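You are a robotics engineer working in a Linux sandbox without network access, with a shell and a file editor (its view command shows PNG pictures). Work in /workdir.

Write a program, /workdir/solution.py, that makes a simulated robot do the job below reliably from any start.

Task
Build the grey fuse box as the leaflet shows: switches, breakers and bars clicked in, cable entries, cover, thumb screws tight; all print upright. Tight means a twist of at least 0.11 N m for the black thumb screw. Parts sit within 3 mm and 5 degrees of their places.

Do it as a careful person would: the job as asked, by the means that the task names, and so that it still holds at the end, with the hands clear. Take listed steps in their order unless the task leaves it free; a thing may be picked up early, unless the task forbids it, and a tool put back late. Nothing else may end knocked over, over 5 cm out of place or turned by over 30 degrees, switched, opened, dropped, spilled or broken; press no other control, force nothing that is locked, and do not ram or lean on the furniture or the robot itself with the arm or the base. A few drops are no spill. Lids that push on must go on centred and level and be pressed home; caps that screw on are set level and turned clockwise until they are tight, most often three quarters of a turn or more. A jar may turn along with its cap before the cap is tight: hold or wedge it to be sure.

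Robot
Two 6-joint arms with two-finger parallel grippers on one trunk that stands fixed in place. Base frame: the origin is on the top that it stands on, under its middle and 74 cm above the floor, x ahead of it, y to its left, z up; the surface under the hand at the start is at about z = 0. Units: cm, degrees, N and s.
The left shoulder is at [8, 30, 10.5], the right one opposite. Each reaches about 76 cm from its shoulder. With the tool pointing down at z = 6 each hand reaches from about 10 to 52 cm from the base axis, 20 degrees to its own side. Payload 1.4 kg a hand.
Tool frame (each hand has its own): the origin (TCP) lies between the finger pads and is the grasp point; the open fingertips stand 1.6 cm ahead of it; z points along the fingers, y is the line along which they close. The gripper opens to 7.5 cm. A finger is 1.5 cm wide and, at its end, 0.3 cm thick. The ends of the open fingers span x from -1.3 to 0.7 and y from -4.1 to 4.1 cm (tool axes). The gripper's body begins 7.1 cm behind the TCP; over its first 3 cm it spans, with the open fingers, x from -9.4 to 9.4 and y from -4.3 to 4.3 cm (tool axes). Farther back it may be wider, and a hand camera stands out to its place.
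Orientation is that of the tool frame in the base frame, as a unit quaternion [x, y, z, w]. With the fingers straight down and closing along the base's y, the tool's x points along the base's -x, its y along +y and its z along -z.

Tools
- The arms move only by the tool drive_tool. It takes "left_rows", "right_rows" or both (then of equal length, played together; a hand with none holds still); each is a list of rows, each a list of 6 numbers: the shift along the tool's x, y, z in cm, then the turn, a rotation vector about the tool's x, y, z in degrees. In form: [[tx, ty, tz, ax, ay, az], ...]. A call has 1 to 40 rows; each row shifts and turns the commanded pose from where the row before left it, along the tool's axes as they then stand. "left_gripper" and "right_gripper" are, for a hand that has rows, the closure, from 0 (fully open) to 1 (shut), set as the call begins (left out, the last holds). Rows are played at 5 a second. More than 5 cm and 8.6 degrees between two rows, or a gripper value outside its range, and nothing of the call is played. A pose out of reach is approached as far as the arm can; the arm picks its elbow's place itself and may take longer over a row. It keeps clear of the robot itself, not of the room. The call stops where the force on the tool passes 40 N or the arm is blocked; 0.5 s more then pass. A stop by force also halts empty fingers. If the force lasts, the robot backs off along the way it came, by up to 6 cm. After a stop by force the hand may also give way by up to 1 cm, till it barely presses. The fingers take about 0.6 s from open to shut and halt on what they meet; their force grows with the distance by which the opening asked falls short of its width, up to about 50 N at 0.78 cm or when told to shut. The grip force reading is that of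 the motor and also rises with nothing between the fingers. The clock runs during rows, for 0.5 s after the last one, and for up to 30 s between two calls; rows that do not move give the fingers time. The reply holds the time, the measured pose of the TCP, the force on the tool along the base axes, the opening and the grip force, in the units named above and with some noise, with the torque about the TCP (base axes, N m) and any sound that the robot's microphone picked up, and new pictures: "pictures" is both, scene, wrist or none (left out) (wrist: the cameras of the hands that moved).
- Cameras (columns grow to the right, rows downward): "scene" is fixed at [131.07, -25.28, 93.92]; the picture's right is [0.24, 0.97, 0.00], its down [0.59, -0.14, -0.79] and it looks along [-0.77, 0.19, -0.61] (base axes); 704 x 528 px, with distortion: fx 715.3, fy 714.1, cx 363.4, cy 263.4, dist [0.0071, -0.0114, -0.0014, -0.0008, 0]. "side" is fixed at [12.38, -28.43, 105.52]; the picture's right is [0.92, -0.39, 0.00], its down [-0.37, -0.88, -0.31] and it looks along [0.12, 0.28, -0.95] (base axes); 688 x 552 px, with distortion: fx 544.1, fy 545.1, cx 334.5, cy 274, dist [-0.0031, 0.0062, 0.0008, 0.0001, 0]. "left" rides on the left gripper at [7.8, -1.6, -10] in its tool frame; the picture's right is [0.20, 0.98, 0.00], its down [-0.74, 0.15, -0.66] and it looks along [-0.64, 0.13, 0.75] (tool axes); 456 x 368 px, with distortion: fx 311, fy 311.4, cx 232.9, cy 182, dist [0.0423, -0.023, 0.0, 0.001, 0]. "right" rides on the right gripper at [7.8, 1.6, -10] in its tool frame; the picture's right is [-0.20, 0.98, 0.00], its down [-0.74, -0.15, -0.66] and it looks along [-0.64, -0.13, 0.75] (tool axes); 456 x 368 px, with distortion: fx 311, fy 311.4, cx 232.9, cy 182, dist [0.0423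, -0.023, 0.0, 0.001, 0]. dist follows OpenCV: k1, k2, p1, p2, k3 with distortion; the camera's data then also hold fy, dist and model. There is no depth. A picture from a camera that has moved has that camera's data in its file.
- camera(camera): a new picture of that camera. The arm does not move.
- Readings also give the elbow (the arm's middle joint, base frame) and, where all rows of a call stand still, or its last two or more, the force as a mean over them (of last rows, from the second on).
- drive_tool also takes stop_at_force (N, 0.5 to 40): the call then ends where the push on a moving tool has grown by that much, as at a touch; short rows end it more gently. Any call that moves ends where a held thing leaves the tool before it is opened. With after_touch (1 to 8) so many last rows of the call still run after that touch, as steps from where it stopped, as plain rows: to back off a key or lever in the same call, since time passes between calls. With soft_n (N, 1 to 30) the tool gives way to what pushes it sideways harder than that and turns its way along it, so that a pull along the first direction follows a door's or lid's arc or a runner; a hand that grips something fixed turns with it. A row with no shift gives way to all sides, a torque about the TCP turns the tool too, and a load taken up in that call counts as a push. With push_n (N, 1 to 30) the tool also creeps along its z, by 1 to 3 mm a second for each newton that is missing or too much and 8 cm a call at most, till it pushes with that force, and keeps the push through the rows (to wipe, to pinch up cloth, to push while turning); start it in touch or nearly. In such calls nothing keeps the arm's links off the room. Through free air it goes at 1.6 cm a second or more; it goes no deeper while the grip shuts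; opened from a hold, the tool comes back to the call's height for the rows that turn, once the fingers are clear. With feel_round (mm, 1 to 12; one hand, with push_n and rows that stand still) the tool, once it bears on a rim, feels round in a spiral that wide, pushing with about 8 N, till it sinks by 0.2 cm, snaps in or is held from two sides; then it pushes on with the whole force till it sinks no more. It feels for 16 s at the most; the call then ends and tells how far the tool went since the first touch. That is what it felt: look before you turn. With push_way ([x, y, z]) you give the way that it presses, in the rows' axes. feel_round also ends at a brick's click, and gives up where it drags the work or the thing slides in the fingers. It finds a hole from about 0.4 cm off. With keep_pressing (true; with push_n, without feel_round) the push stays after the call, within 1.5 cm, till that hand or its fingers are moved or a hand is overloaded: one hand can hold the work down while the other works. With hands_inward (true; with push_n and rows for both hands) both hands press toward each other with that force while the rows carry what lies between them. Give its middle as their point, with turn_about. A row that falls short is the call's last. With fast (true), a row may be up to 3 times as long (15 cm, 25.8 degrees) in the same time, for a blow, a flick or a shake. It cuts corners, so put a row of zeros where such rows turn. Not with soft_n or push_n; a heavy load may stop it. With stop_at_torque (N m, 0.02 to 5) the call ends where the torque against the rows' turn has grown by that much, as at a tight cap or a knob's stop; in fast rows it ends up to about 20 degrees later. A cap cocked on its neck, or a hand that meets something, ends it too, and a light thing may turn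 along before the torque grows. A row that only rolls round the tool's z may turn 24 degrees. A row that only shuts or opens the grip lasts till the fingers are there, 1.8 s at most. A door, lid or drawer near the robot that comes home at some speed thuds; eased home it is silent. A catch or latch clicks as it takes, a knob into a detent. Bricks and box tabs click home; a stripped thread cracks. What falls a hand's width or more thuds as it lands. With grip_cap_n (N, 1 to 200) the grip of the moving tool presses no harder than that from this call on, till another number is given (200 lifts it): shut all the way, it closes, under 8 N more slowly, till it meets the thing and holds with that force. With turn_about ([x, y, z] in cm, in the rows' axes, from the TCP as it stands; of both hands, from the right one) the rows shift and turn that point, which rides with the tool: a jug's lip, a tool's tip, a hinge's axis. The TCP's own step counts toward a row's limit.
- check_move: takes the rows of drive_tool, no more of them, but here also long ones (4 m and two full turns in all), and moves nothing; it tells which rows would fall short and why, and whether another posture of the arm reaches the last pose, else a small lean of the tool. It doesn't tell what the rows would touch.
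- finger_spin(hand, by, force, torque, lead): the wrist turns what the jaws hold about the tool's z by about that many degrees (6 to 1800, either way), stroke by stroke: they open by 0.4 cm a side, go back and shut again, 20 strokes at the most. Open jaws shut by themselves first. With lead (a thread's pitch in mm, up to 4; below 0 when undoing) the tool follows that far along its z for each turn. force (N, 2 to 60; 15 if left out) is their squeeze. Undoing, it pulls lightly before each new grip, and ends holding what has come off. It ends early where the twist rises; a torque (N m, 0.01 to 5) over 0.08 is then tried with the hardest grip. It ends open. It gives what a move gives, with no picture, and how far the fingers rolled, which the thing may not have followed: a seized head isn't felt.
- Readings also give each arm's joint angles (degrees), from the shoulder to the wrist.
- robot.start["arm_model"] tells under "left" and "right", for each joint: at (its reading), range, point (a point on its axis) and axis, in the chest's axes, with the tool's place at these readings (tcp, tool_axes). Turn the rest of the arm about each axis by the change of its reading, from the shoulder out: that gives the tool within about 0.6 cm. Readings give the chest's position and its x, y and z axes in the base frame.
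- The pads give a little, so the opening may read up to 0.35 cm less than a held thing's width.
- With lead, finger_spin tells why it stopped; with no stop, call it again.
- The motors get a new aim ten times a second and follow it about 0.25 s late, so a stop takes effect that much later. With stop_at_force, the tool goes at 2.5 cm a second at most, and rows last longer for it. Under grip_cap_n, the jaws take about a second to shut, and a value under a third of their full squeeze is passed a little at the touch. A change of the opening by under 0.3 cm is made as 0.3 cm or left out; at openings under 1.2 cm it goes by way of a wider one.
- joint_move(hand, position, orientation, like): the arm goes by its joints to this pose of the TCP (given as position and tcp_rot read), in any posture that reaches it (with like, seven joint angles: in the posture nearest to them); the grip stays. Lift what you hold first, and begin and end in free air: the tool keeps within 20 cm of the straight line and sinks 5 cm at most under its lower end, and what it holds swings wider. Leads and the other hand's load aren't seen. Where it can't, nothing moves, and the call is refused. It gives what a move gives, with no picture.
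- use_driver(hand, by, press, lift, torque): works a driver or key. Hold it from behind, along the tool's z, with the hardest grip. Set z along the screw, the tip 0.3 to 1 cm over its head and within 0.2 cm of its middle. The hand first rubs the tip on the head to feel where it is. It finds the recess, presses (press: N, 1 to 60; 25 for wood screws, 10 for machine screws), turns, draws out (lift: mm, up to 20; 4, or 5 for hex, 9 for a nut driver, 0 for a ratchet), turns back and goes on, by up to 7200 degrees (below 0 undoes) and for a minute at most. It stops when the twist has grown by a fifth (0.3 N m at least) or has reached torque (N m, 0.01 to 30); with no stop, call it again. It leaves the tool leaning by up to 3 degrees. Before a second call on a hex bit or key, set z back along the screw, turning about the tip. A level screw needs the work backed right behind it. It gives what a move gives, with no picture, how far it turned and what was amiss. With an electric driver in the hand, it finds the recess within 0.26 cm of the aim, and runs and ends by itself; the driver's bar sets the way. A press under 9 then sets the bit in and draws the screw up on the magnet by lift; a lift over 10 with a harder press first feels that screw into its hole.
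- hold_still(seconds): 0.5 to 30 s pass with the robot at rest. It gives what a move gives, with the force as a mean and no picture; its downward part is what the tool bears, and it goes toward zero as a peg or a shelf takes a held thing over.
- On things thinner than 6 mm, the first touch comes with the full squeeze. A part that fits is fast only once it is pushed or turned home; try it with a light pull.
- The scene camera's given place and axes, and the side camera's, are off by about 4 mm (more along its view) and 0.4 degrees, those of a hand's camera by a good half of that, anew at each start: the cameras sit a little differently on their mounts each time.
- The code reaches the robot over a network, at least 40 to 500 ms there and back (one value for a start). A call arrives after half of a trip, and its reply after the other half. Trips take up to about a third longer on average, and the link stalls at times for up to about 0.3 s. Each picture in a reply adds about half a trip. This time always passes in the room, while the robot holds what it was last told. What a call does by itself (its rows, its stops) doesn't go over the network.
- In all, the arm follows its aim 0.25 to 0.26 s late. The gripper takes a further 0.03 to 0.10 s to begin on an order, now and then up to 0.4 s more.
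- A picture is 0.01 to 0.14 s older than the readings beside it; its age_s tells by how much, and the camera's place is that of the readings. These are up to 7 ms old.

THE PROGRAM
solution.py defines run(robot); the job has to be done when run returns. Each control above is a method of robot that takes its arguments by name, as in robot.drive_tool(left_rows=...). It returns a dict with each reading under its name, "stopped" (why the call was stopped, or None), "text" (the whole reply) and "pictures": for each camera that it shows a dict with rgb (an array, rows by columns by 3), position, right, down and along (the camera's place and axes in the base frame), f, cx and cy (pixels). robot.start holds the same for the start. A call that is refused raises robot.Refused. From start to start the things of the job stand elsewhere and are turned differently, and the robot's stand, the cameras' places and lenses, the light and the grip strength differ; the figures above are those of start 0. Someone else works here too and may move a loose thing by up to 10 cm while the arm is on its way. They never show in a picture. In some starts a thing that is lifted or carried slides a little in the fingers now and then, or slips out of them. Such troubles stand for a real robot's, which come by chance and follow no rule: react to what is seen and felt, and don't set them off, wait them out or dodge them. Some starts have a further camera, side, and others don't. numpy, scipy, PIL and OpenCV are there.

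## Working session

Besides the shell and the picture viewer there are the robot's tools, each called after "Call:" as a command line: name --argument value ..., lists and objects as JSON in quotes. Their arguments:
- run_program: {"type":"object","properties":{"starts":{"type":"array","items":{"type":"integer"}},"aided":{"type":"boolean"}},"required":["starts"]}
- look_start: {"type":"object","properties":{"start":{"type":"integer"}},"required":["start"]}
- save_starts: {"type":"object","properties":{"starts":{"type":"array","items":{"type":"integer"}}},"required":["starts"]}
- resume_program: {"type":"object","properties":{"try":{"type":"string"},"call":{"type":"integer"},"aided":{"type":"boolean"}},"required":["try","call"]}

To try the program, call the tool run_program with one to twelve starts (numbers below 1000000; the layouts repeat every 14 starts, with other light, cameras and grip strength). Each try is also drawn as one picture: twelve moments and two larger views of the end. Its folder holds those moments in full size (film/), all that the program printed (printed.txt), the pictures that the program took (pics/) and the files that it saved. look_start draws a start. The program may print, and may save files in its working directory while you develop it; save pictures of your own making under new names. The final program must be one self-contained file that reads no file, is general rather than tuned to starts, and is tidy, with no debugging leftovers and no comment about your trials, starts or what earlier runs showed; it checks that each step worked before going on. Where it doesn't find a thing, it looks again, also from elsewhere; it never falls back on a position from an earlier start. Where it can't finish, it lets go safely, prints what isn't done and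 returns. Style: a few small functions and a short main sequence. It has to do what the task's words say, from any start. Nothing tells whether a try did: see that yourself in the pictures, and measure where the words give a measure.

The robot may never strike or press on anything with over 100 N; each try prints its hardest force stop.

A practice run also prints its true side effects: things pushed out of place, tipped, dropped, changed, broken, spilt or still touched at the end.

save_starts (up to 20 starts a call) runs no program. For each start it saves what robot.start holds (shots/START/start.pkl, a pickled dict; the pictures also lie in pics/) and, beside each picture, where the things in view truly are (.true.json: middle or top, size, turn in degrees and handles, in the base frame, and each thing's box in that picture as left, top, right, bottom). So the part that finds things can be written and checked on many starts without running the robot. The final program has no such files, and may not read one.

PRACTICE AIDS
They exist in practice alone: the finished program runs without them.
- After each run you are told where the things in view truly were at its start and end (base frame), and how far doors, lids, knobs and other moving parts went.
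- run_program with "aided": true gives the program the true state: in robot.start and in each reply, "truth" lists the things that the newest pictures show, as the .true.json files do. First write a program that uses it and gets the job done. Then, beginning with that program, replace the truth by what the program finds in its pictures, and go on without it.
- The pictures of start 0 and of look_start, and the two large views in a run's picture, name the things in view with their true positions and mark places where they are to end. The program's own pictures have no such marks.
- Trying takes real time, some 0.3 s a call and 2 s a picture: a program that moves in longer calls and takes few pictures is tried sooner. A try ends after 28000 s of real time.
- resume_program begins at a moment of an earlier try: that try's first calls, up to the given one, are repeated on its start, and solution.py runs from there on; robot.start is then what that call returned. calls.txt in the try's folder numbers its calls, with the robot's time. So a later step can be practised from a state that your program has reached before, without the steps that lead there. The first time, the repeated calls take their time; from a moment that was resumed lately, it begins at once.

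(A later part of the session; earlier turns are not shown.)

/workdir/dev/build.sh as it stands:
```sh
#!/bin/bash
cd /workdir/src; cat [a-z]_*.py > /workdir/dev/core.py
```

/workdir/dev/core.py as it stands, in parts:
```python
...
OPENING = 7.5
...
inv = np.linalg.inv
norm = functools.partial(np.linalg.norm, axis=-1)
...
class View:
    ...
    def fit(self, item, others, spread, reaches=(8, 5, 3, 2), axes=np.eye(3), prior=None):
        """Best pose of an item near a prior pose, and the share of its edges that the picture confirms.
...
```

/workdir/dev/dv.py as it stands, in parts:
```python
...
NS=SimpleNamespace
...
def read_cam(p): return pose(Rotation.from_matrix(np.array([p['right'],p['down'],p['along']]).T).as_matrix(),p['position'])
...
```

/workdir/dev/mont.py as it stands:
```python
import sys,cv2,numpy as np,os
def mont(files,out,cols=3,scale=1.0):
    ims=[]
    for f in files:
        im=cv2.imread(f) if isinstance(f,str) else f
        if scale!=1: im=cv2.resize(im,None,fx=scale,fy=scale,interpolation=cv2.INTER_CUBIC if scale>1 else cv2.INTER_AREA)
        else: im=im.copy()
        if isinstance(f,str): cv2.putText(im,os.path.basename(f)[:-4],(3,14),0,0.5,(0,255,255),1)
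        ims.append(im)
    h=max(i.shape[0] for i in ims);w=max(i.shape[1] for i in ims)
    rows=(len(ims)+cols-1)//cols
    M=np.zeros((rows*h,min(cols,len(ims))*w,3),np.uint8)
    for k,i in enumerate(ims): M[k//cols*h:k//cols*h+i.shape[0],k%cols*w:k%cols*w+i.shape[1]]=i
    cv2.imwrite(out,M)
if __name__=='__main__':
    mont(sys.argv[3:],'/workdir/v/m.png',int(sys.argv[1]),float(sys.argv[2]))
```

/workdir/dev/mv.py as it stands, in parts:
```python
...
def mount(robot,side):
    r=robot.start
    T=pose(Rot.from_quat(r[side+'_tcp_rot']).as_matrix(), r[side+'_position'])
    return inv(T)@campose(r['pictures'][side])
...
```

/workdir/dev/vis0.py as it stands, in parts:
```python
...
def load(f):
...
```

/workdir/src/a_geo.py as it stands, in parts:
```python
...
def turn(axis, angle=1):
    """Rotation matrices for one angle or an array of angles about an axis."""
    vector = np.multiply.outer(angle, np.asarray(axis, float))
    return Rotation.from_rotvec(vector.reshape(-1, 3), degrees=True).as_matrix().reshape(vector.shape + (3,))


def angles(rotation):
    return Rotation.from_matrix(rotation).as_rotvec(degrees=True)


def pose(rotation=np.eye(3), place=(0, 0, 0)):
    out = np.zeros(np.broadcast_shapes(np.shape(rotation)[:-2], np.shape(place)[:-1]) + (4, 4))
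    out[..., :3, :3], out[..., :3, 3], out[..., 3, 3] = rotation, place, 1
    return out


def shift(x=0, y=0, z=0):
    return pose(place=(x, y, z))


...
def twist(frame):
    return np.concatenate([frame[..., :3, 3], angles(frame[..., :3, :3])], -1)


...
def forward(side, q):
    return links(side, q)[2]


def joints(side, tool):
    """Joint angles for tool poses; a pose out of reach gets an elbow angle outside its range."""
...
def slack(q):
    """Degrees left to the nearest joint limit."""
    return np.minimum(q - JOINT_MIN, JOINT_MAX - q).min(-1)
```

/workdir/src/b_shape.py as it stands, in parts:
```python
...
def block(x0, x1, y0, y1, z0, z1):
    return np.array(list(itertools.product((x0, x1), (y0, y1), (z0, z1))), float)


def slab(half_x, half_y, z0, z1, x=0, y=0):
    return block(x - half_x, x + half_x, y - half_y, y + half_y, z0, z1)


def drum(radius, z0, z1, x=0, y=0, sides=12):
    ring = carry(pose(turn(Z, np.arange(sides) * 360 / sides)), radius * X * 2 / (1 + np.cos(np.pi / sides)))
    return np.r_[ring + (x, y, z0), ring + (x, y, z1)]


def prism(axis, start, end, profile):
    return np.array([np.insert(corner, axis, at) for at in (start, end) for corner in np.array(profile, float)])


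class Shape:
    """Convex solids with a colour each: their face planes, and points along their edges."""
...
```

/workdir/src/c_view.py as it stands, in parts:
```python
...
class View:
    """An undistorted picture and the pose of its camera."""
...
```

View /workdir/v/m.png

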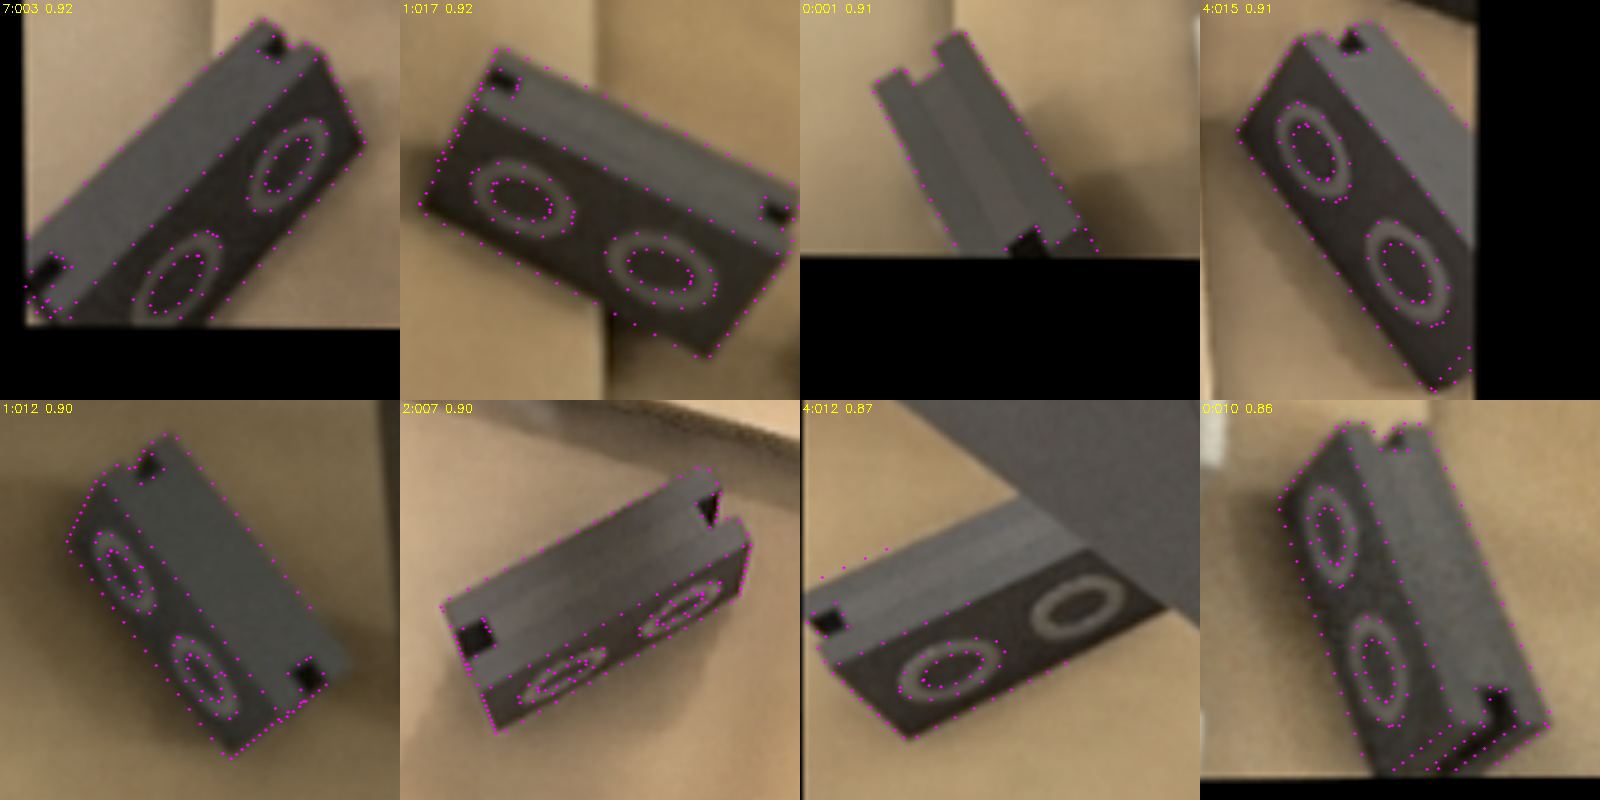

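```bash
cd /workdir/src; cat > d_kit.py <<'E'
# ---------------------------------------------------------------- the kit
# Every model has its origin in the middle of its underside; print reads along +x with +y up.

GREY, WHITE, STEEL, BLACK = (190, 188, 180), (235, 230, 215), (225, 225, 225), (45, 45, 45)
BLUE, GREEN, YELLOW, RED, BRASS = (50, 100, 200), (45, 135, 55), (230, 185, 35), (200, 40, 40), (210, 150, 40)
BOARD_TOP = 1.2
POSTS = ((-9.5, -7), (9.5, 7))
SOCKETS = {BLUE: -5.8, GREEN: 2.8}


def box_solids():
    solids = [(slab(11.2, 9.2, 0, 0.4), GREY), (block(-11.5, 11.5, 9.2, 9.5, 0, 3.6), GREY),
              (block(-2.2, 2.2, -9.5, -9.2, 0, 3.6), GREY), (slab(10, 1.75, 1.3, 1.4), STEEL)]
    solids += [(slab(0.7, 0.25, 1.35, 1.41, 2.5 * k), (90, 85, 80)) for k in range(-3, 4)]
    for s, post in zip((-1, 1), POSTS):
        stop = [(s * 8.16, 1.4), (s * 9, 1.4), (s * 9, 3.7), (s * 8.45, 3.7), (s * 8.16, 3.3)]
        solids += [(block(s * 11.5, s * 11.2, -9.2, 9.2, 0, 3.6), GREY), (block(s * 5.8, s * 11.5, -9.5, -9.2, 0, 3.6), GREY),
                   (block(s * 2.2, s * 5.8, -9.5, -9.2, 0, 0.8), GREY), (prism(1, -2, 2, stop), (100, 100, 100)),
                   (drum(0.8, 0.4, 6, *post), GREY), (drum(0.3, 5.9, 6.01, *post, sides=8), BLACK)]
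        for colour, x in SOCKETS.items():
            solids += [(slab(3.85, 0.13, 0.4, 0.86, x, 6.7 + s * 0.93), colour), (slab(0.13, 0.8, 0.4, 0.86, x + s * 3.72, 6.7), colour)]
    return solids


def cover_solids():
    sign = prism(2, 2.6, 2.71, [(-1.45, -8.7), (1.45, -8.7), (0, -6.05)])
    solids = [(slab(4.5, 0.5, 2.7, 4.25, 0, -4.6), WHITE), (sign, (150, 120, 25))]
    for s, post in zip((-1, 1), POSTS):
        solids += [(block(-11.5, 11.5, s * 2.37, s * 9.5, 2.4, 2.7), WHITE), (block(s * 8.2, s * 11.5, -2.37, 2.37, 2.4, 2.7), WHITE),
                   (block(s * 11.2, s * 11.5, -9.5, 9.5, 0, 2.4), WHITE), (block(-11.2, 11.2, s * 9.2, s * 9.5, 0, 2.4), WHITE),
                   (drum(0.35, 2.6, 2.71, *post, sides=8), BLACK)]
    return solids


def module_solids(half, colour):
    solids = [(slab(half, 4.2, 0.7, 5.1), GREY), (slab(half, 2.26, 5.1, 6.95), GREY),
              (slab(half - 0.24, 0.36, 6.95, 7.56, 0, -1.1), colour), (slab(half - 0.1, 1.18, 6.85, 6.96, 0, 0.85), colour)]
    for s in (-1, 1):
        solids.append((prism(0, -half, half, [(s * 4.2, 0), (s * 4.2, 0.7), (s * 1.8, 0.7), (s * 1.8, 0.45), (s * 2.13, 0)]), GREY))
        solids += [(drum(0.38, 5, 5.11, x, s * 3.3, 8), (120, 120, 115)) for x in ((-0.9, 0.9) if half > 1 else (0,))]
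    return solids


def bar_solids(colour):
    return [(np.r_[slab(3.34, 0.54, 0, 0)[::2], slab(3.5, 0.7, 0.24, 1.8)], colour), (slab(3.3, 0.43, 1.8, 2.58), BRASS)]


def entry_solids():
    solids = [(slab(1.74, 0.22, 0, 2.8), BLACK)]
    for s in (-1, 1):
        solids.append((prism(0, -2.2, 2.2, [(s * 0.7, 0), (s * 0.7, 2.8), (s * 0.22, 2.8), (s * 0.22, 0.4), (s * 0.45, 0)]), BLACK))
        solids += [(drum(radius, s * 0.6, s * depth, x, 1.4)[:, [0, 2, 1]], colour) for x in (-1.02, 1.02)
                   for radius, depth, colour in ((0.72, 0.705, (140, 140, 135)), (0.44, 0.71, BLACK))]
    return solids


def screw_solids():
    return [(drum(1.2, 1.9, 3.1), BLACK), (drum(0.68, 1.5, 1.9), BLACK), (drum(0.24, 0, 1.5, sides=8), (140, 140, 135))]


@functools.cache
def hand_shape(width, swell=0.0):
    """The gripper in its tool frame; swell fattens the fingers so that they safely hide their own edges."""
    tip, knuckle, root, slide = (1.6, -0.6, 0, 0.28), (-1.1, -3.17, 0.12, 0.76), (-4.76, -6.2, 0.29, 2.29), (-6.2, -9.4, 0.36, 2.36)
    solids = [(block(-9, 0.6, -6, 6, -8, -6.3), BLACK)]
    for s, pair in itertools.product((-1, 1), ((tip, knuckle), (knuckle, root), ((-4.76, -9.4, 0.29, 2.29), slide))):
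        corners = [(x, s * (width / 2 + y), z + swell) for z, back, inner, outer in pair
                   for x in (0.59 + swell, back - swell) for y in (inner - swell, outer + 2 * swell)]
        solids.append((np.array(corners), BLACK))
    return Shape(solids)


E
cat > f_arm.py <<'E'
# ---------------------------------------------------------------- arms

def between(start, goal, step=3.0, sweep=7.0):
    """Poses on the straight way from start (left out) to goal."""
    way, swing = goal[:3, 3] - start[:3, 3], angles(goal[:3, :3] @ start[:3, :3].T)
    count = int(max(norm(way) / step, norm(swing) / sweep)) + 1
    share = np.arange(1, count + 1) / count
    return pose(turn(swing, share) @ start[:3, :3], start[:3, 3] + share[:, None] * way)


class Arm:
    """One arm with its gripper and camera. Its poses are true ones: the readings, corrected by calibration."""

    def __init__(self, robot, side):
        self.robot, self.side = robot, side
        self.offsets, self.drift = np.zeros((2, 6))
        self.take(robot.start)
        picture = robot.start["pictures"][side]
        axes = Rotation.from_matrix(np.transpose([picture[key] for key in ("right", "down", "along")])).as_matrix()
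        self.mount = inv(self.read) @ pose(axes, picture["position"])
        fingers, _ = View(picture, self.mount).fit((hand_shape(self.width), pose()), [], (0.3,) * 3 + (0.1,) * 3, (30, 20, 12, 8, 5, 3, 2))
        self.mount = inv(fingers) @ self.mount

    def take(self, reply):
        self.reply = reply
        self.read = pose(Rotation.from_quat(reply[self.side + "_tcp_rot"]).as_matrix(), reply[self.side + "_position"])
        self.width = round(reply[self.side + "_gripper_width"], 1)
        self.force = np.array(reply[self.side + "_ft_force"])

    @property
    def q(self):
        return joints(self.side, self.read) + self.offsets + self.drift

    @property
    def tool(self):
        return forward(self.side, self.q)

    def play(self, path, opening=None, rest=0, **options):
        """Moves the tool through a list of poses, starting from where it is."""
        aims = [self.read] + [forward(self.side, joints(self.side, at) - self.offsets - self.drift) for at in path]
        rows = [twist(inv(a) @ b).tolist() for a, b in zip(aims, aims[1:])] + [[0.0] * 6] * rest
        if opening is not None:
            options[self.side + "_gripper"] = float(np.clip(1 - opening / OPENING, 0, 1))
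        for first in range(0, len(rows), 40):
            self.take(self.robot.drive_tool(**{self.side + "_rows": rows[first:first + 40]}, **options))
            if self.reply["stopped"]:
                break
        return self.reply

    def line(self, goal, step=3.0, **options):
        return self.play(between(self.tool, goal, step), **options)

    def look(self):
        view = View(self.robot.camera(camera=self.side)["pictures"][self.side], self.tool @ self.mount)
        view.hand = (hand_shape(self.width, 0.12), self.tool)
        return view


E
/workdir/dev/build.sh; cat >> /workdir/dev/dv.py <<'E'
DOWN=np.diag([-1.,1,-1])
def tool(p,yaw=0,pitch=0,roll=0): return pose(turn(Z,yaw)@turn(Y,-pitch)@turn(X,roll)@DOWN,p)
def jgo(A,T,**kw):
    q0,q1=A.q,joints(A.side,T); assert slack(q1)>1,q1
    for n in range(1,80):
        P=forward(A.side,q0+(q1-q0)*np.arange(n+1)[:,None]/n); d=twist(inv(P[:-1])@P[1:])
        if norm(d[:,:3]).max()<4 and norm(d[:,3:]).max()<8: break
    return A.play(P[1:],**kw)
def err(A,T): return np.r_[A.tool[:3,3]-T[:3,3],angles(A.tool[:3,:3]@T[:3,:3].T)]
def say(A,tag,T=None):
    r=A.reply; print(f"{r['time_s']:6.1f} {tag:10s}",A.side[0],'at',A.tool[:3,3],'' if T is None else f'err {err(A,T)}','F',A.force,'w',A.width,r['stopped'] or '')
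E
cat > /workdir/solution.py <<'E'
import sys
sys.path.insert(0,'/workdir/dev')
def run(robot):
    sys.stdout=open('log.txt','w',buffering=1)
    import exp1; exp1.run(robot)
E
cat > /workdir/dev/exp1.py <<'E'
from dv import *
def run(robot):
    L=Arm(robot,'left');R=Arm(robot,'right'); rng=np.random.default_rng(1)
    L.line(tool([36,30,18],0,20)); jgo(R,tool([25,-40,17],0,10))
    print(L.reply['text'])
    T0=tool([36,2,15],-90,25)
    jgo(L,T0); say(L,'go',T0)
    for k in range(3): L.line(T0); say(L,'fix',T0)
    L.play([],rest=5); say(L,'rest',T0)
    print('small steps')
    for d in ([.1,0,0],[0,.1,0],[0,0,.1],[-.2,0,0],[0,-.2,0],[0,0,-.2],[.3,.3,0],[-.3,0,-.5],[0,0,-2],[0,0,2]):
        T0=shift(*d)@T0; print(d)
        for k in range(4): L.line(T0); say(L,'fix',T0)
    print('descend open loop')
    for k in range(8):
        T0=shift(0,0,-.3)@T0; L.line(shift(0,0,-.3)@L.tool); say(L,'down',T0)
    for k in range(8):
        T0=shift(0,0,.3)@T0; L.line(shift(0,0,.3)@L.tool); say(L,'up',T0)
    print('touch table')
    jgo(L,tool([18,16,15],-50,0)); T=tool([17,16,4],-50,0); L.line(T,opening=0); say(L,'above',T)
    for kw in (dict(stop_at_force=5),dict(stop_at_force=15),dict(push_n=10),dict(push_n=25),dict()):
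        for k in range(2): L.line(T)
        say(L,'above',T); print(kw)
        if 'push_n' in kw:
            L.line(shift(0,0,-2)@T); L.play([],rest=15,**kw)
        else: L.line(shift(0,0,-5)@T,.5,**kw)
        say(L,'touch',T); print(L.reply['text'])
        L.play([],rest=3); say(L,'still',T)
        for k in range(5): L.line(shift(0,0,.5)@L.tool); say(L,'up',T)
E
cd /workdir/dev; OMP_NUM_THREADS=1 python -c "
from dv import *
for s in range(6):
    r=pickle.load(open(f'../shots/{s}/start.pkl','rb'))
    for side in ('left','right'):
        A=Arm(NS(start=r),side); print(twist(A.mount@inv(inv(A.read)@read_cam(r['pictures'][side]))))
"
```

```text
[-0.04 -0.05  0.02 -0.    0.    0.  ]
[-0.19  0.21 -0.1  -0.01  0.01  0.  ]
[-0.07 -0.25  0.2  -0.01  0.    0.  ]
[-0.44  0.34  0.12 -0.01  0.01  0.  ]
[ 0.04 -0.12 -0.15  0.   -0.   -0.  ]
[ 0.    0.13 -0.07  0.    0.   -0.  ]
[-0.13  0.11  0.17 -0.01 -0.01  0.  ]
[-0.31  0.14  0.21 -0.01 -0.   -0.  ]
[-0.53 -0.1   0.41  0.01  0.   -0.  ]
[ 0.51  0.23 -0.2  -0.01  0.01  0.01]
[ 0.09 -0.07  0.28  0.01 -0.   -0.01]
[-0.13  0.23  0.24  0.01  0.   -0.01]
```

Call:
run_program --starts '[1,4]'

```text
start 1: the program ran to its end; ended at 123 s after 112 calls; force stops 0; side effects: none; picture: runs/007_start1/film.png
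truly, at the start (base frame, cm): black cable entry middle [22.5, -6.0, 2.6], turned -13.0 degrees; black cable entry middle [16.6, -5.3, 1.4], turned 131.0 degrees; white fuse box cover middle [39.5, -26.0, 3.3], turned -90.0 degrees; red main switch middle [41.5, 23.6, 5.0], turned -90.0 degrees; black trip switch middle [41.5, 16.6, 5.0], turned -90.0 degrees; blue circuit breaker middle [28.5, 15.6, 5.0], turned -90.0 degrees; blue circuit breaker middle [28.5, 25.2, 5.0], turned -90.0 degrees; blue circuit breaker middle [28.5, 30.0, 5.0], turned -90.0 degrees; yellow circuit breaker middle [28.5, 20.4, 5.0], turned -90.0 degrees; yellow circuit breaker middle [28.5, 34.8, 5.0], turned -90.0 degrees; blue neutral bar middle [49.7, 24.1, 1.9], turned -125.0 degrees; green earth bar middle [49.9, 33.3, 1.9], turned 3.0 degrees; black thumb screw middle [13.6, -12.1, 1.3], turned 14.0 degrees; black thumb screw middle [20.5, -24.2, 1.9], turned 28.0 degrees; grey fuse box middle [36.0, 0.0, 4.2], turned -90.0 degrees; fuse box kit board middle [36.0, 0.0, 1.5], turned -90.0 degrees
truly, at the end (base frame, cm): black cable entry middle [22.5, -6.0, 2.6], turned -13.0 degrees; black cable entry middle [16.6, -5.3, 1.4], turned 131.0 degrees; white fuse box cover middle [39.5, -26.0, 3.3], turned -90.0 degrees; red main switch middle [41.5, 23.6, 5.0], turned -90.0 degrees; black trip switch middle [41.5, 16.6, 5.0], turned -90.0 degrees; blue circuit breaker middle [28.5, 15.6, 5.0], turned -90.0 degrees; blue circuit breaker middle [28.5, 25.2, 5.0], turned -90.0 degrees; blue circuit breaker middle [28.5, 30.0, 5.0], turned -90.0 degrees; yellow circuit breaker middle [28.5, 20.4, 5.0], turned -90.0 degrees; yellow circuit breaker middle [28.5, 34.8, 5.0], turned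 -90.0 degrees; blue neutral bar middle [49.7, 24.1, 1.9], turned -125.0 degrees; green earth bar middle [49.9, 33.3, 1.9], turned 3.0 degrees; black thumb screw middle [13.6, -12.1, 1.3], turned 14.0 degrees; grey fuse box middle [36.0, 0.0, 4.2], turned -90.0 degrees; fuse box kit board middle [36.0, 0.0, 1.5], turned -90.0 degrees

start 4: the program ran to its end; ended at 105 s after 112 calls; force stops 0; side effects: none; picture: runs/007_start4/film.png
truly, at the start (base frame, cm): black cable entry middle [16.5, -11.6, 1.4], turned -12.0 degrees; black cable entry middle [19.2, -5.7, 1.4], turned 122.0 degrees; white fuse box cover middle [41.2, -25.4, 3.3], turned 85.0 degrees; red main switch middle [41.5, 23.6, 5.0], turned -90.0 degrees; black trip switch middle [39.4, 17.2, 3.0], turned -99.0 degrees; blue circuit breaker middle [28.5, 15.6, 5.0], turned -90.0 degrees; blue circuit breaker middle [28.5, 25.2, 5.0], turned -90.0 degrees; blue circuit breaker middle [28.5, 30.0, 5.0], turned -90.0 degrees; yellow circuit breaker middle [28.5, 20.4, 5.0], turned -90.0 degrees; yellow circuit breaker middle [28.5, 34.8, 5.0], turned -90.0 degrees; blue neutral bar middle [41.5, 29.6, 2.5], turned 0.0 degrees; green earth bar middle [40.4, 33.7, 1.9], turned -155.0 degrees; black thumb screw middle [20.3, -26.7, 1.6], turned 178.0 degrees; black thumb screw middle [15.1, -32.6, 0.9], turned 55.0 degrees; grey fuse box middle [36.0, 0.0, 4.2], turned -90.0 degrees; fuse box kit board middle [36.0, 0.0, 1.5], turned -90.0 degrees
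truly, at the end (base frame, cm): black cable entry middle [16.5, -11.6, 1.4], turned -12.0 degrees; black cable entry middle [19.2, -5.7, 1.4], turned 122.0 degrees; white fuse box cover middle [41.2, -25.4, 3.3], turned 85.0 degrees; red main switch middle [41.5, 23.6, 5.0], turned -90.0 degrees; black trip switch middle [39.4, 17.2, 3.0], turned -99.0 degrees; blue circuit breaker middle [28.5, 15.6, 5.0], turned -90.0 degrees; blue circuit breaker middle [28.5, 25.2, 5.0], turned -90.0 degrees; blue circuit breaker middle [28.5, 30.0, 5.0], turned -90.0 degrees; yellow circuit breaker middle [28.5, 20.4, 5.0], turned -90.0 degrees; yellow circuit breaker middle [28.5, 34.8, 5.0], turned -90.0 degrees; blue neutral bar middle [41.5, 29.6, 2.5], turned 0.0 degrees; green earth bar middle [40.4, 33.7, 1.9], turned -155.0 degrees; black thumb screw middle [20.3, -26.7, 1.6], turned 178.0 degrees; black thumb screw middle [15.1, -32.6, 0.9], turned 55.0 degrees; grey fuse box middle [36.0, 0.0, 4.2], turned -90.0 degrees; fuse box kit board middle [36.0, 0.0, 1.5], turned -90.0 degrees
```

```bash
cd /workdir/runs; cat 007_start1/log.txt | cut -c1-260
```

```text
time_s: 1.5
left_position: [36.07, 29.72, 18.24]
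left_tcp_rot: [0.0, 0.985, -0.002, 0.174]
left_ft_force: [2.2, -0.5, 4.0]
left_torque: [-0.01, 0.08, 0.0]
left_gripper_width: 7.5
left_finger_force: 0.0
left_joint angles: [0.4, -1.4, 0.0, 92.7, 68.7, 90.0, 0.4]
left_elbow: [7.41, 30.01, 36.91]
right_position: [39.72, -29.65, 12.17]
right_tcp_rot: [0.0, 1.0, 0.003, -0.012]
right_ft_force: [0.5, 0.2, 0.4]
right_torque: [0.02, 0.03, 0.02]
right_gripper_width: 7.5
right_finger_force: 0.0
right_joint angles: [0.4, 25.9, 0.0, 73.7, 81.8, 89.7, 0.4]
right_elbow: [19.5, -29.89, 34.29]
left joints allow a turn about the tool's z of: [120.0, -120.0]
chest position: [0.01, -0.01, 10.5]
chest axes: [[1.0, 0.0, 0.0], [0.0, 1.0, 0.0], [0.0, 0.0, 1.0]]
   6.5 go         l at [35.82  2.42 14.88] err [-0.18  0.42 -0.12  0.33 -0.04  0.59] F [-5.8  3.6 -4.2] w 7.5 
   7.4 fix        l at [36.11  1.95 14.97] err [ 0.11 -0.05 -0.03  0.01 -0.02 -0.08] F [-4.   1.2 -2.8] w 7.5 
   8.3 fix        l at [36.09  1.94 14.99] err [ 0.09 -0.06 -0.01 -0.07 -0.1  -0.06] F [-0.3  1.4 -1.2] w 7.5 
   9.3 fix        l at [36.03  2.   14.86] err [ 0.03 -0.   -0.14  0.09  0.06 -0.1 ] F [ 1.8 -1.7  1. ] w 7.5 
  11.0 rest       l at [36.04  2.01 14.85] err [ 0.04  0.01 -0.15  0.09  0.06 -0.1 ] F [ 0.6 -1.3  0.2] w 7.5 
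small steps
[0.1, 0, 0]
  11.9 fix        l at [36.05  2.02 14.85] err [-0.05  0.02 -0.15  0.09  0.06 -0.1 ] F [ 0.7  0.  -0.1] w 7.5 
  12.8 fix        l at [36.1   2.11 15.11] err [-0.    0.11  0.11  0.09  0.03 -0.25] F [-1.8  1.2 -1.9] w 7.5 
  13.7 fix        l at [36.07  1.89 15.04] err [-0.03 -0.11  0.04 -0.16 -0.04 -0.16] F [ 6.3 -4.3  2.8] w 7.5 
  14.7 fix        l at [36.15  2.   14.94] err [ 0.05 -0.   -0.06 -0.07  0.13  0.22] F [-0.8  0.5  1.1] w 7.5 
[0, 0.1, 0]
  15.6 fix        l at [35.98  2.12 14.76] err [-0.12  0.02 -0.24  0.17  0.37  0.17] F [ 2.4 -1.6  0.6] w 7.5 
  16.6 fix        l at [36.17  2.13 15.24] err [ 0.07  0.03  0.24 -0.22 -0.29 -0.18] F [ 6.3 -4.6  3. ] w 7.5 
  17.5 fix        l at [36.1   1.99 15.05] err [ 0.   -0.11  0.05 -0.16 -0.23 -0.28] F [ 1.9 -0.9  0.9] w 7.5 
  18.5 fix        l at [36.03  2.12 14.9 ] err [-0.07  0.02 -0.1  -0.    0.19  0.12] F [-1.3  1.4 -0.6] w 7.5 
[0, 0, 0.1]
  19.5 fix        l at [36.05  2.04 15.18] err [-0.05 -0.06  0.08  0.17 -0.18 -0.04] F [ 2.5 -1.4 -0.8] w 7.5 
  20.4 fix        l at [36.2   2.13 15.16] err [ 0.1   0.03  0.06  0.09 -0.38  0.17] F [ 2.4 -0.7  1.7] w 7.5 
  21.3 fix        l at [36.11  2.1  15.12] err [ 0.01  0.    0.02 -0.07  0.1   0.06] F [0.2 0.2 1. ] w 7.5 
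  22.2 fix        l at [36.06  2.14 15.03] err [-0.04  0.04 -0.07 -0.    0.19  0.12] F [ 0.6 -0.6  1. ] w 7.5 
[-0.2, 0, 0]
  23.1 fix        l at [36.    2.17 14.97] err [ 0.1   0.07 -0.13  0.09  0.25  0.03] F [ 4.1 -2.9  1.9] w 7.5 
  24.1 fix        l at [35.96  2.06 15.  ] err [ 0.06 -0.04 -0.1   0.01  0.14 -0.11] F [ 3.1 -1.8  1.5] w 7.5 
  25.0 fix        l at [35.93  2.11 15.02] err [ 0.03  0.01 -0.08  0.01  0.18  0.04] F [ 0.7 -0.2 -0.4] w 7.5 
  25.9 fix        l at [35.84  2.03 15.15] err [-0.06 -0.07  0.05 -0.15 -0.02 -0.08] F [ 4.9 -3.7  2.4] w 7.5 
[0, -0.2, 0]
  26.9 fix        l at [35.84  2.03 15.12] err [-0.06  0.13  0.02 -0.15 -0.02 -0.08] F [ 1.1 -0.6  0.9] w 7.5 
  28.0 fix        l at [35.9   1.83 15.21] err [-0.   -0.07  0.11  0.01 -0.21 -0.2 ] F [-6.9  4.4 -4.8] w 7.5 
  28.9 fix        l at [35.95  1.84 15.22] err [ 0.05 -0.06  0.12 -0.22 -0.38  0.17] F [ 3.4 -1.9  2.4] w 7.5 
  29.8 fix        l at [35.94  1.93 15.2 ] err [ 0.04  0.03  0.1  -0.07 -0.18  0.29] F [ 0.4 -1.4  0.9] w 7.5 
[0, 0, -0.2]
  30.7 fix        l at [35.89  2.   14.97] err [-0.01  0.1   0.07  0.17  0.02  0.08] F [ 1.5 -1.   2.6] w 7.5 
  31.7 fix        l at [35.85  1.91 14.86] err [-0.05  0.01 -0.04  0.17  0.14 -0.11] F [-0.3  0.1 -0.4] w 7.5 
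  32.6 fix        l at [35.85  1.87 14.89] err [-0.05 -0.03 -0.01  0.17 -0.02 -0.08] F [ 4.7 -3.6  4. ] w 7.5 
  33.5 fix        l at [35.86  1.88 14.87] err [-0.04 -0.02 -0.03  0.25  0.06 -0.1 ] F [ 1.1 -1.   0.5] w 7.5 
[0.3, 0.3, 0]
  34.4 fix        l at [36.11  2.09 14.83] err [-0.09 -0.11 -0.07 -0.24  0.24 -0.05] F [-0.1  0.6 -1. ] w 7.5 
  35.3 fix        l at [36.24  2.22 14.85] err [ 0.04  0.02 -0.05 -0.16  0.   -0.  ] F [ 3.5 -4.2  2.4] w 7.5 
  36.2 fix        l at [36.2   2.22 14.86] err [ 0.    0.02 -0.04 -0.08  0.08 -0.02] F [ 1.2 -0.9  0.1] w 7.5 
  37.2 fix        l at [36.2   2.26 14.92] err [ 0.    0.06  0.02  0.19 -0.   -0.  ] F [-1.3  2.  -1.5] w 7.5 
[-0.3, 0, -0.5]
  38.1 fix        l at [36.01  2.18 14.24] err [ 0.11 -0.02 -0.16  0.33  0.3  -0.15] F [ 5.9 -3.8  3.4] w 7.5 
  39.0 fix        l at [35.93  2.25 14.42] err [ 0.03  0.05  0.02 -0.24 -0.17  0.37] F [ 1.2 -1.2  1.3] w 7.5 
  40.0 fix        l at [35.84  2.23 14.58] err [-0.06  0.03  0.18 -0.07 -0.22  0.13] F [-2.1  1.4 -1.3] w 7.5 
  40.9 fix        l at [35.88  2.24 14.58] err [-0.02  0.04  0.18 -0.08 -0.2   0.21] F [ 1.3 -0.9  1.8] w 7.5 
[0, 0, -2]
  41.8 fix        l at [35.95  2.08 12.33] err [ 0.05 -0.12 -0.07  0.01 -0.02 -0.08] F [ 3.1 -3.   2.4] w 7.5 
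  42.7 fix        l at [35.96  2.11 12.31] err [ 0.06 -0.09 -0.09  0.09  0.03 -0.25] F [ 1.7 -1.4  1.3] w 7.5 
  43.6 fix        l at [35.93  2.17 12.26] err [ 0.03 -0.03 -0.14  0.09  0.03 -0.25] F [ 2.5 -1.3  1.2] w 7.5 
  44.5 fix        l at [35.85  2.23 12.27] err [-0.05  0.03 -0.13  0.01  0.3  -0.15] F [ 0.8 -1.5  0.2] w 7.5 
[0, 0, 2]
  45.5 fix        l at [35.93  2.19 14.54] err [ 0.03 -0.01  0.14 -0.32 -0.32  0.07] F [-2.4  2.6 -3.3] w 7.5 
  46.4 fix        l at [35.95  2.21 14.65] err [ 0.05  0.01  0.25 -0.16 -0.12  0.19] F [-2.2  2.6 -0.4] w 7.5 
  47.4 fix        l at [35.94  2.23 14.45] err [ 0.04  0.03  0.05  0.09 -0.22  0.13] F [-2.4  1.6 -1.4] w 7.5 
  48.3 fix        l at [35.86  2.17 14.45] err [-0.04 -0.03  0.05  0.09 -0.22  0.13] F [ 1.3 -0.5  0.4] w 7.5 
descend open loop
  49.2 down       l at [35.7   2.25 13.94] err [-0.2   0.05 -0.16  0.43  0.24 -0.05] F [ 1.5 -1.6  0.6] w 7.5 
  50.1 down       l at [35.68  2.28 13.56] err [-0.22  0.08 -0.24  0.5   0.35  0.09] F [ 3.1 -1.4  1.7] w 7.5 
  51.0 down       l at [35.71  2.2  13.32] err [-0.19  0.   -0.18  0.5   0.35  0.09] F [ 1.1 -2.2  0.9] w 7.5 
  51.9 down       l at [35.73  2.2  12.99] err [-0.17  0.   -0.21  0.5   0.35  0.09] F [ 1.8 -1.5  1.1] w 7.5 
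  52.9 down       l at [35.75  2.17 12.64] err [-0.15 -0.03 -0.26  0.5   0.35  0.09] F [ 3.  -1.6  1.3] w 7.5 
  53.8 down       l at [35.71  2.19 12.28] err [-0.19 -0.01 -0.32  0.5   0.35  0.09] F [ 3.7 -2.3  0.8] w 7.5 
  54.7 down       l at [35.75  2.16 12.08] err [-0.15 -0.04 -0.22  0.5   0.35  0.09] F [1.7 0.  0.4] w 7.5 
  55.6 down       l at [35.67  2.22 11.76] err [-0.23  0.02 -0.24  0.5   0.51  0.05] F [2.8 0.  1.1] w 7.5 
  56.5 up         l at [35.68  2.2  11.83] err [-0.22  0.   -0.47  0.58  0.43  0.07] F [-1.   1.2 -1.4] w 7.5 
  57.6 up         l at [35.74  2.14 12.19] err [-0.16 -0.06 -0.41  0.5   0.35  0.09] F [-4.4  4.9 -4.3] w 7.5 
  58.6 up         l at [35.71  2.09 12.51] err [-0.19 -0.11 -0.39  0.43  0.24 -0.05] F [-2.2  2.  -1.6] w 7.5 
  59.5 up         l at [35.74  2.15 12.81] err [-0.16 -0.05 -0.39  0.43  0.27  0.11] F [ 0.1 -0.1 -0.8] w 7.5 
  60.4 up         l at [35.68  2.21 13.04] err [-0.22  0.01 -0.46  0.5   0.35  0.09] F [-3.4  3.3 -2.6] w 7.5 
  61.4 up         l at [35.71  2.24 13.4 ] err [-0.19  0.04 -0.4   0.35  0.35  0.09] F [-2.2  1.7 -1.5] w 7.5 
  62.3 up         l at [35.69  2.18 13.78] err [-0.21 -0.02 -0.32  0.33  0.18  0.04] F [-1.2  0.5 -1.4] w 7.5 
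  63.2 up         l at [35.62  2.26 14.  ] err [-0.28  0.06 -0.4   0.43  0.43  0.07] F [-0.7  1.1 -1.6] w 7.5 
touch table
  66.8 above      l at [16.82 16.23  3.99] err [-0.18  0.23 -0.01 -0.   -0.    0.1 ] F [0.8 0.5 2.4] w 0.0 
  68.6 above      l at [17.1  15.99  3.92] err [ 0.1  -0.01 -0.08  0.26  0.01  0.31] F [-1.8  1.7 -0.5] w 0.0 
{'stop_at_force': 5}
  70.8 touch      l at [17.21 15.86  1.77] err [ 0.21 -0.14 -2.23 -0.19 -0.42 -0.41] F [-1.   1.1  0. ] w 0.0 stopped in row 7 (left hand): the force on the tool changed by as much as was asked; the commanded pose now lies on the row's line, as far along as th
time_s: 70.8
left_position: [17.21, 15.86, 1.77]
left_tcp_rot: [0.426, 0.905, 0.0, 0.004]
left_ft_force: [-1.0, 1.1, 0.0]
left_torque: [0.02, 0.02, 0.06]
left_gripper_width: 0.0
left_finger_force: 34.5
left_joint angles: [51.5, -5.2, 0.0, 134.8, 50.1, 90.2, 1.1]
left_elbow: [5.7, 30.29, 36.79]
right_position: [24.84, -40.13, 16.97]
right_tcp_rot: [0.003, 0.997, -0.002, 0.082]
right_ft_force: [-0.3, -0.1, 0.6]
right_torque: [-0.01, 0.01, 0.03]
right_gripper_width: 7.5
right_finger_force: 0.2
right_joint angles: [-26.2, -11.0, 0.0, 103.3, 79.1, 86.1, -25.6]
right_elbow: [3.31, -28.7, 36.42]
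left joints allow a turn about the tool's z of: [130.0, -120.0]
chest position: [0.01, -0.01, 10.5]
chest axes: [[1.0, 0.0, 0.0], [0.0, 1.0, 0.0], [0.0, 0.0, 1.0]]
stopped in row 7 (left hand): the force on the tool changed by as much as was asked; the commanded pose now lies on the row's line, as far along as the tool got
  72.1 still      l at [17.21 15.85  1.77] err [ 0.21 -0.15 -2.23 -0.19 -0.42 -0.41] F [-0.3 -0.1  0.1] w 0.0 
  73.0 up         l at [17.21 15.91  2.03] err [ 0.21 -0.09 -1.97  0.06 -0.15 -0.41] F [-0.6 -0.7 -2. ] w 0.0 
  73.9 up         l at [17.2  15.89  2.47] err [ 0.2  -0.11 -1.53  0.06 -0.15 -0.41] F [ 0.2 -1.1 -2.5] w 0.0 
  74.8 up         l at [17.23 15.82  2.89] err [ 0.23 -0.18 -1.11  0.01 -0.26 -0.46] F [-0.1 -0.7 -0.8] w 0.0 
  75.8 up         l at [17.26 15.86  3.36] err [ 0.26 -0.14 -0.64  0.06 -0.15 -0.41] F [ 0.6  1.  -2.1] w 0.0 
  76.7 up         l at [17.21 15.9   3.98] err [ 0.21 -0.1  -0.02  0.06 -0.15 -0.41] F [ 0.6 -0.1 -3. ] w 0.0 
  78.5 above      l at [17.14 15.9   4.15] err [ 0.14 -0.1   0.15 -0.51 -0.27 -0.05] F [ 1.  -0.3  0.2] w 0.0 
{'stop_at_force': 15}
  81.2 touch      l at [16.81 16.17  1.74] err [-0.19  0.17 -2.26  0.2   0.16  0.1 ] F [-1.   3.4 -0.9] w 0.0 stopped in row 10 (left hand): the force on the tool changed by as much as was asked; the commanded pose now lies on the row's line, as far along as t
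time_s: 81.2
left_position: [16.81, 16.17, 1.74]
left_tcp_rot: [0.422, 0.907, 0.001, -0.002]
left_ft_force: [-1.0, 3.4, -0.9]
left_torque: [-0.05, 0.02, -0.06]
left_gripper_width: 0.0
left_finger_force: 34.5
left_joint angles: [51.7, -5.8, 0.0, 135.4, 50.5, 90.0, 1.7]
left_elbow: [5.61, 30.5, 36.8]
right_position: [24.83, -40.13, 16.97]
right_tcp_rot: [0.003, 0.997, -0.002, 0.082]
right_ft_force: [-0.5, 1.1, 0.2]
right_torque: [0.02, 0.0, 0.0]
right_gripper_width: 7.5
right_finger_force: 0.0
right_joint angles: [-26.2, -11.0, 0.0, 103.3, 79.1, 86.1, -25.6]
right_elbow: [3.31, -28.7, 36.42]
left joints allow a turn about the tool's z of: [130.0, -120.0]
chest position: [0.01, -0.01, 10.5]
chest axes: [[1.0, 0.0, 0.0], [0.0, 1.0, 0.0], [0.0, 0.0, 1.0]]
stopped in row 10 (left hand): the force on the tool changed by as much as was asked; the commanded pose now lies on the row's line, as far along as the tool got
  82.5 still      l at [16.81 16.15  1.74] err [-0.19  0.15 -2.26  0.2   0.16  0.1 ] F [ 0.3  0.7 -0.4] w 0.0 
  83.4 up         l at [16.77 16.19  1.99] err [-0.23  0.19 -2.01  0.4   0.32  0.1 ] F [ 0.5  0.5 -1.2] w 0.0 
  84.3 up         l at [16.84 16.18  2.51] err [-0.16  0.18 -1.49  0.25  0.26  0.2 ] F [-1.   1.7 -1.1] w 0.0 
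  85.2 up         l at [16.84 16.29  3.09] err [-0.16  0.29 -0.91  0.4   0.32  0.31] F [-3.5  1.3 -2.7] w 0.0 
  86.1 up         l at [16.85 16.2   3.58] err [-0.15  0.2  -0.42  0.25  0.26  0.2 ] F [-0.1 -1.3 -2. ] w 0.0 
  87.0 up         l at [16.86 16.11  4.01] err [-0.14  0.11  0.01  0.25  0.26  0.2 ] F [ 0.7  2.1 -1.9] w 0.0 
  88.9 above      l at [17.11 15.94  4.11] err [ 0.11 -0.06  0.11 -0.15 -0.06 -0.05] F [ 0.3 -0.7  1.5] w 0.0 
{'push_n': 10}
  93.6 touch      l at [16.97 16.    1.68] err [-0.03  0.   -2.32 -0.1   0.05 -0.16] F [ 1.4 -1.  11. ] w 0.0 
time_s: 93.6
left_position: [16.97, 16.0, 1.68]
left_tcp_rot: [0.424, 0.906, -0.001, 0.0]
left_ft_force: [1.4, -1.0, 11.0]
left_mean force: [0.76, -0.41, 10.57]
left_torque: [0.07, 0.03, -0.01]
left_gripper_width: 0.0
left_finger_force: 33.8
left_joint angles: [51.6, -5.5, 0.0, 135.2, 50.1, 90.0, 1.4]
left_elbow: [5.69, 30.41, 36.8]
right_position: [24.83, -40.13, 16.97]
right_tcp_rot: [0.003, 0.997, -0.002, 0.082]
right_ft_force: [-0.5, -0.9, 0.1]
right_mean force: [-0.12, 0.24, 0.02]
right_torque: [0.01, -0.03, 0.01]
right_gripper_width: 7.5
right_finger_force: 0.0
right_joint angles: [-26.3, -11.0, 0.0, 103.3, 79.1, 86.1, -25.6]
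right_elbow: [3.31, -28.7, 36.42]
left joints allow a turn about the tool's z of: [130.0, -120.0]
chest position: [0.01, -0.01, 10.5]
chest axes: [[1.0, 0.0, 0.0001], [0.0, 1.0, 0.0001], [-0.0001, -0.0001, 1.0]]
  94.9 still      l at [16.98 16.01  1.68] err [-0.02  0.01 -2.32 -0.1   0.05 -0.16] F [-0.2 -0.9 11.7] w 0.0 
  95.8 up         l at [16.98 16.01  1.7 ] err [-0.02  0.01 -2.3  -0.1   0.05 -0.16] F [ 1.2 -0.9  8.1] w 0.0 
  96.8 up         l at [16.92 15.99  1.73] err [-0.08 -0.01 -2.27 -0.1   0.05 -0.31] F [1.5 0.4 0.1] w 0.0 
  97.8 up         l at [16.83 16.18  1.86] err [-0.17  0.18 -2.14  0.4   0.32 -0.31] F [ 1.9 -3.1 -1.5] w 0.0 
  98.7 up         l at [16.92 16.11  2.34] err [-0.08  0.11 -1.66  0.2   0.16 -0.31] F [ 1.5 -2.1 -1.6] w 0.0 
  99.6 up         l at [16.85 16.25  2.83] err [-0.15  0.25 -1.17  0.2   0.16 -0.31] F [-0.4  0.9 -3.1] w 0.0 
 101.5 above      l at [17.05 15.91  4.15] err [ 0.05 -0.09  0.15 -0.2  -0.16  0.1 ] F [ 1.2 -2.1 -1.1] w 0.0 
{'push_n': 25}
 106.1 touch      l at [16.96 15.9   1.62] err [-0.04 -0.1  -2.38 -0.15 -0.06  0.1 ] F [ 0.3  0.4 25.6] w 0.0 
time_s: 106.1
left_position: [16.96, 15.9, 1.62]
left_tcp_rot: [0.422, 0.907, -0.001, 0.001]
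left_ft_force: [0.3, 0.4, 25.6]
left_mean force: [0.42, -0.39, 21.21]
left_torque: [0.1, 0.08, 0.0]
left_gripper_width: 0.0
left_finger_force: 34.6
left_joint angles: [51.7, -5.3, 0.0, 135.3, 49.8, 90.0, 1.8]
left_elbow: [5.7, 30.4, 36.81]
right_position: [24.83, -40.13, 16.97]
right_tcp_rot: [0.003, 0.997, -0.002, 0.082]
right_ft_force: [0.3, 0.4, 0.7]
right_mean force: [0.09, -0.05, -0.05]
right_torque: [-0.02, 0.03, 0.03]
right_gripper_width: 7.5
right_finger_force: 0.1
right_joint angles: [-26.3, -11.0, 0.0, 103.4, 79.1, 86.1, -25.6]
right_elbow: [3.31, -28.7, 36.42]
left joints allow a turn about the tool's z of: [130.0, -120.0]
chest position: [0.01, -0.01, 10.5]
chest axes: [[1.0, 0.0, 0.0001], [0.0, 1.0, 0.0001], [-0.0001, -0.0001, 1.0]]
 107.4 still      l at [16.96 15.9   1.62] err [-0.04 -0.1  -2.38 -0.15 -0.06  0.1 ] F [ 0.8  0.5 25.3] w 0.0 
 108.3 up         l at [17.   15.92  1.67] err [ 0.   -0.08 -2.33 -0.2  -0.16  0.2 ] F [ 0.2 -1.3 20.3] w 0.0 
 109.3 up         l at [16.96 15.88  1.69] err [-0.04 -0.12 -2.31 -0.2  -0.16  0.1 ] F [ 1.2 -2.2 16.8] w 0.0 
 110.2 up         l at [16.97 15.89  1.71] err [-0.03 -0.11 -2.29 -0.35 -0.21  0.1 ] F [ 0.3 -1.3 11.3] w 0.0 
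 111.1 up         l at [16.99 15.91  1.73] err [-0.01 -0.09 -2.27 -0.25 -0.26  0.2 ] F [ 1.8 -1.4  6.8] w 0.0 
 112.0 up         l at [17.02 15.99  1.75] err [ 0.02 -0.01 -2.25 -0.3  -0.11  0.2 ] F [ 0.5 -4.3 -0.3] w 0.0 
 113.9 above      l at [17.11 15.92  3.92] err [ 0.11 -0.08 -0.08 -0.   -0.   -0.05] F [-2.2  1.6 -1.3] w 0.0 
{}
 116.6 touch      l at [17.07 15.72  1.64] err [ 0.07 -0.28 -2.36 -0.25 -0.26 -0.05] F [-0.8  1.7 25.4] w 0.0 
time_s: 116.6
left_position: [17.07, 15.72, 1.64]
left_tcp_rot: [0.423, 0.906, -0.001, 0.003]
left_ft_force: [-0.8, 1.7, 25.4]
left_torque: [0.03, 0.1, 0.05]
left_gripper_width: 0.0
left_finger_force: 34.4
left_joint angles: [51.8, -5.2, 0.0, 135.0, 49.7, 90.0, 1.7]
left_elbow: [5.79, 30.3, 36.8]
right_position: [24.83, -40.13, 16.97]
right_tcp_rot: [0.003, 0.997, -0.002, 0.082]
right_ft_force: [-0.1, -0.2, 0.1]
right_torque: [-0.01, -0.01, 0.02]
right_gripper_width: 7.5
right_finger_force: 0.0
right_joint angles: [-26.3, -11.0, 0.0, 103.4, 79.1, 86.1, -25.6]
right_elbow: [3.31, -28.7, 36.42]
left joints allow a turn about the tool's z of: [130.0, -120.0]
chest position: [0.01, -0.01, 10.5]
chest axes: [[1.0, 0.0, 0.0001], [0.0, 1.0, 0.0001], [-0.0001, -0.0001, 1.0]]
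 117.9 still      l at [17.06 15.72  1.64] err [ 0.06 -0.28 -2.36 -0.25 -0.26 -0.05] F [-0.1  0.2 24.3] w 0.0 
 118.8 up         l at [17.1  15.75  1.66] err [ 0.1  -0.25 -2.34 -0.25 -0.26 -0.05] F [ 0.1 -0.4 19.7] w 0.0 
 119.8 up         l at [17.05 15.71  1.68] err [ 0.05 -0.29 -2.32 -0.35 -0.21 -0.16] F [ 0.8  1.2 15.9] w 0.0 
 120.7 up         l at [17.07 15.76  1.71] err [ 0.07 -0.24 -2.29 -0.35 -0.21 -0.16] F [ 0.3  0.9 10.7] w 0.0 
 121.6 up         l at [17.05 15.75  1.73] err [ 0.05 -0.25 -2.27 -0.35 -0.21 -0.16] F [-0.9  3.5  3.5] w 0.0 
 122.5 up         l at [17.04 15.78  1.75] err [ 0.04 -0.22 -2.25 -0.35 -0.21 -0.16] F [-0.4  1.2 -0.1] w 0.0 
```

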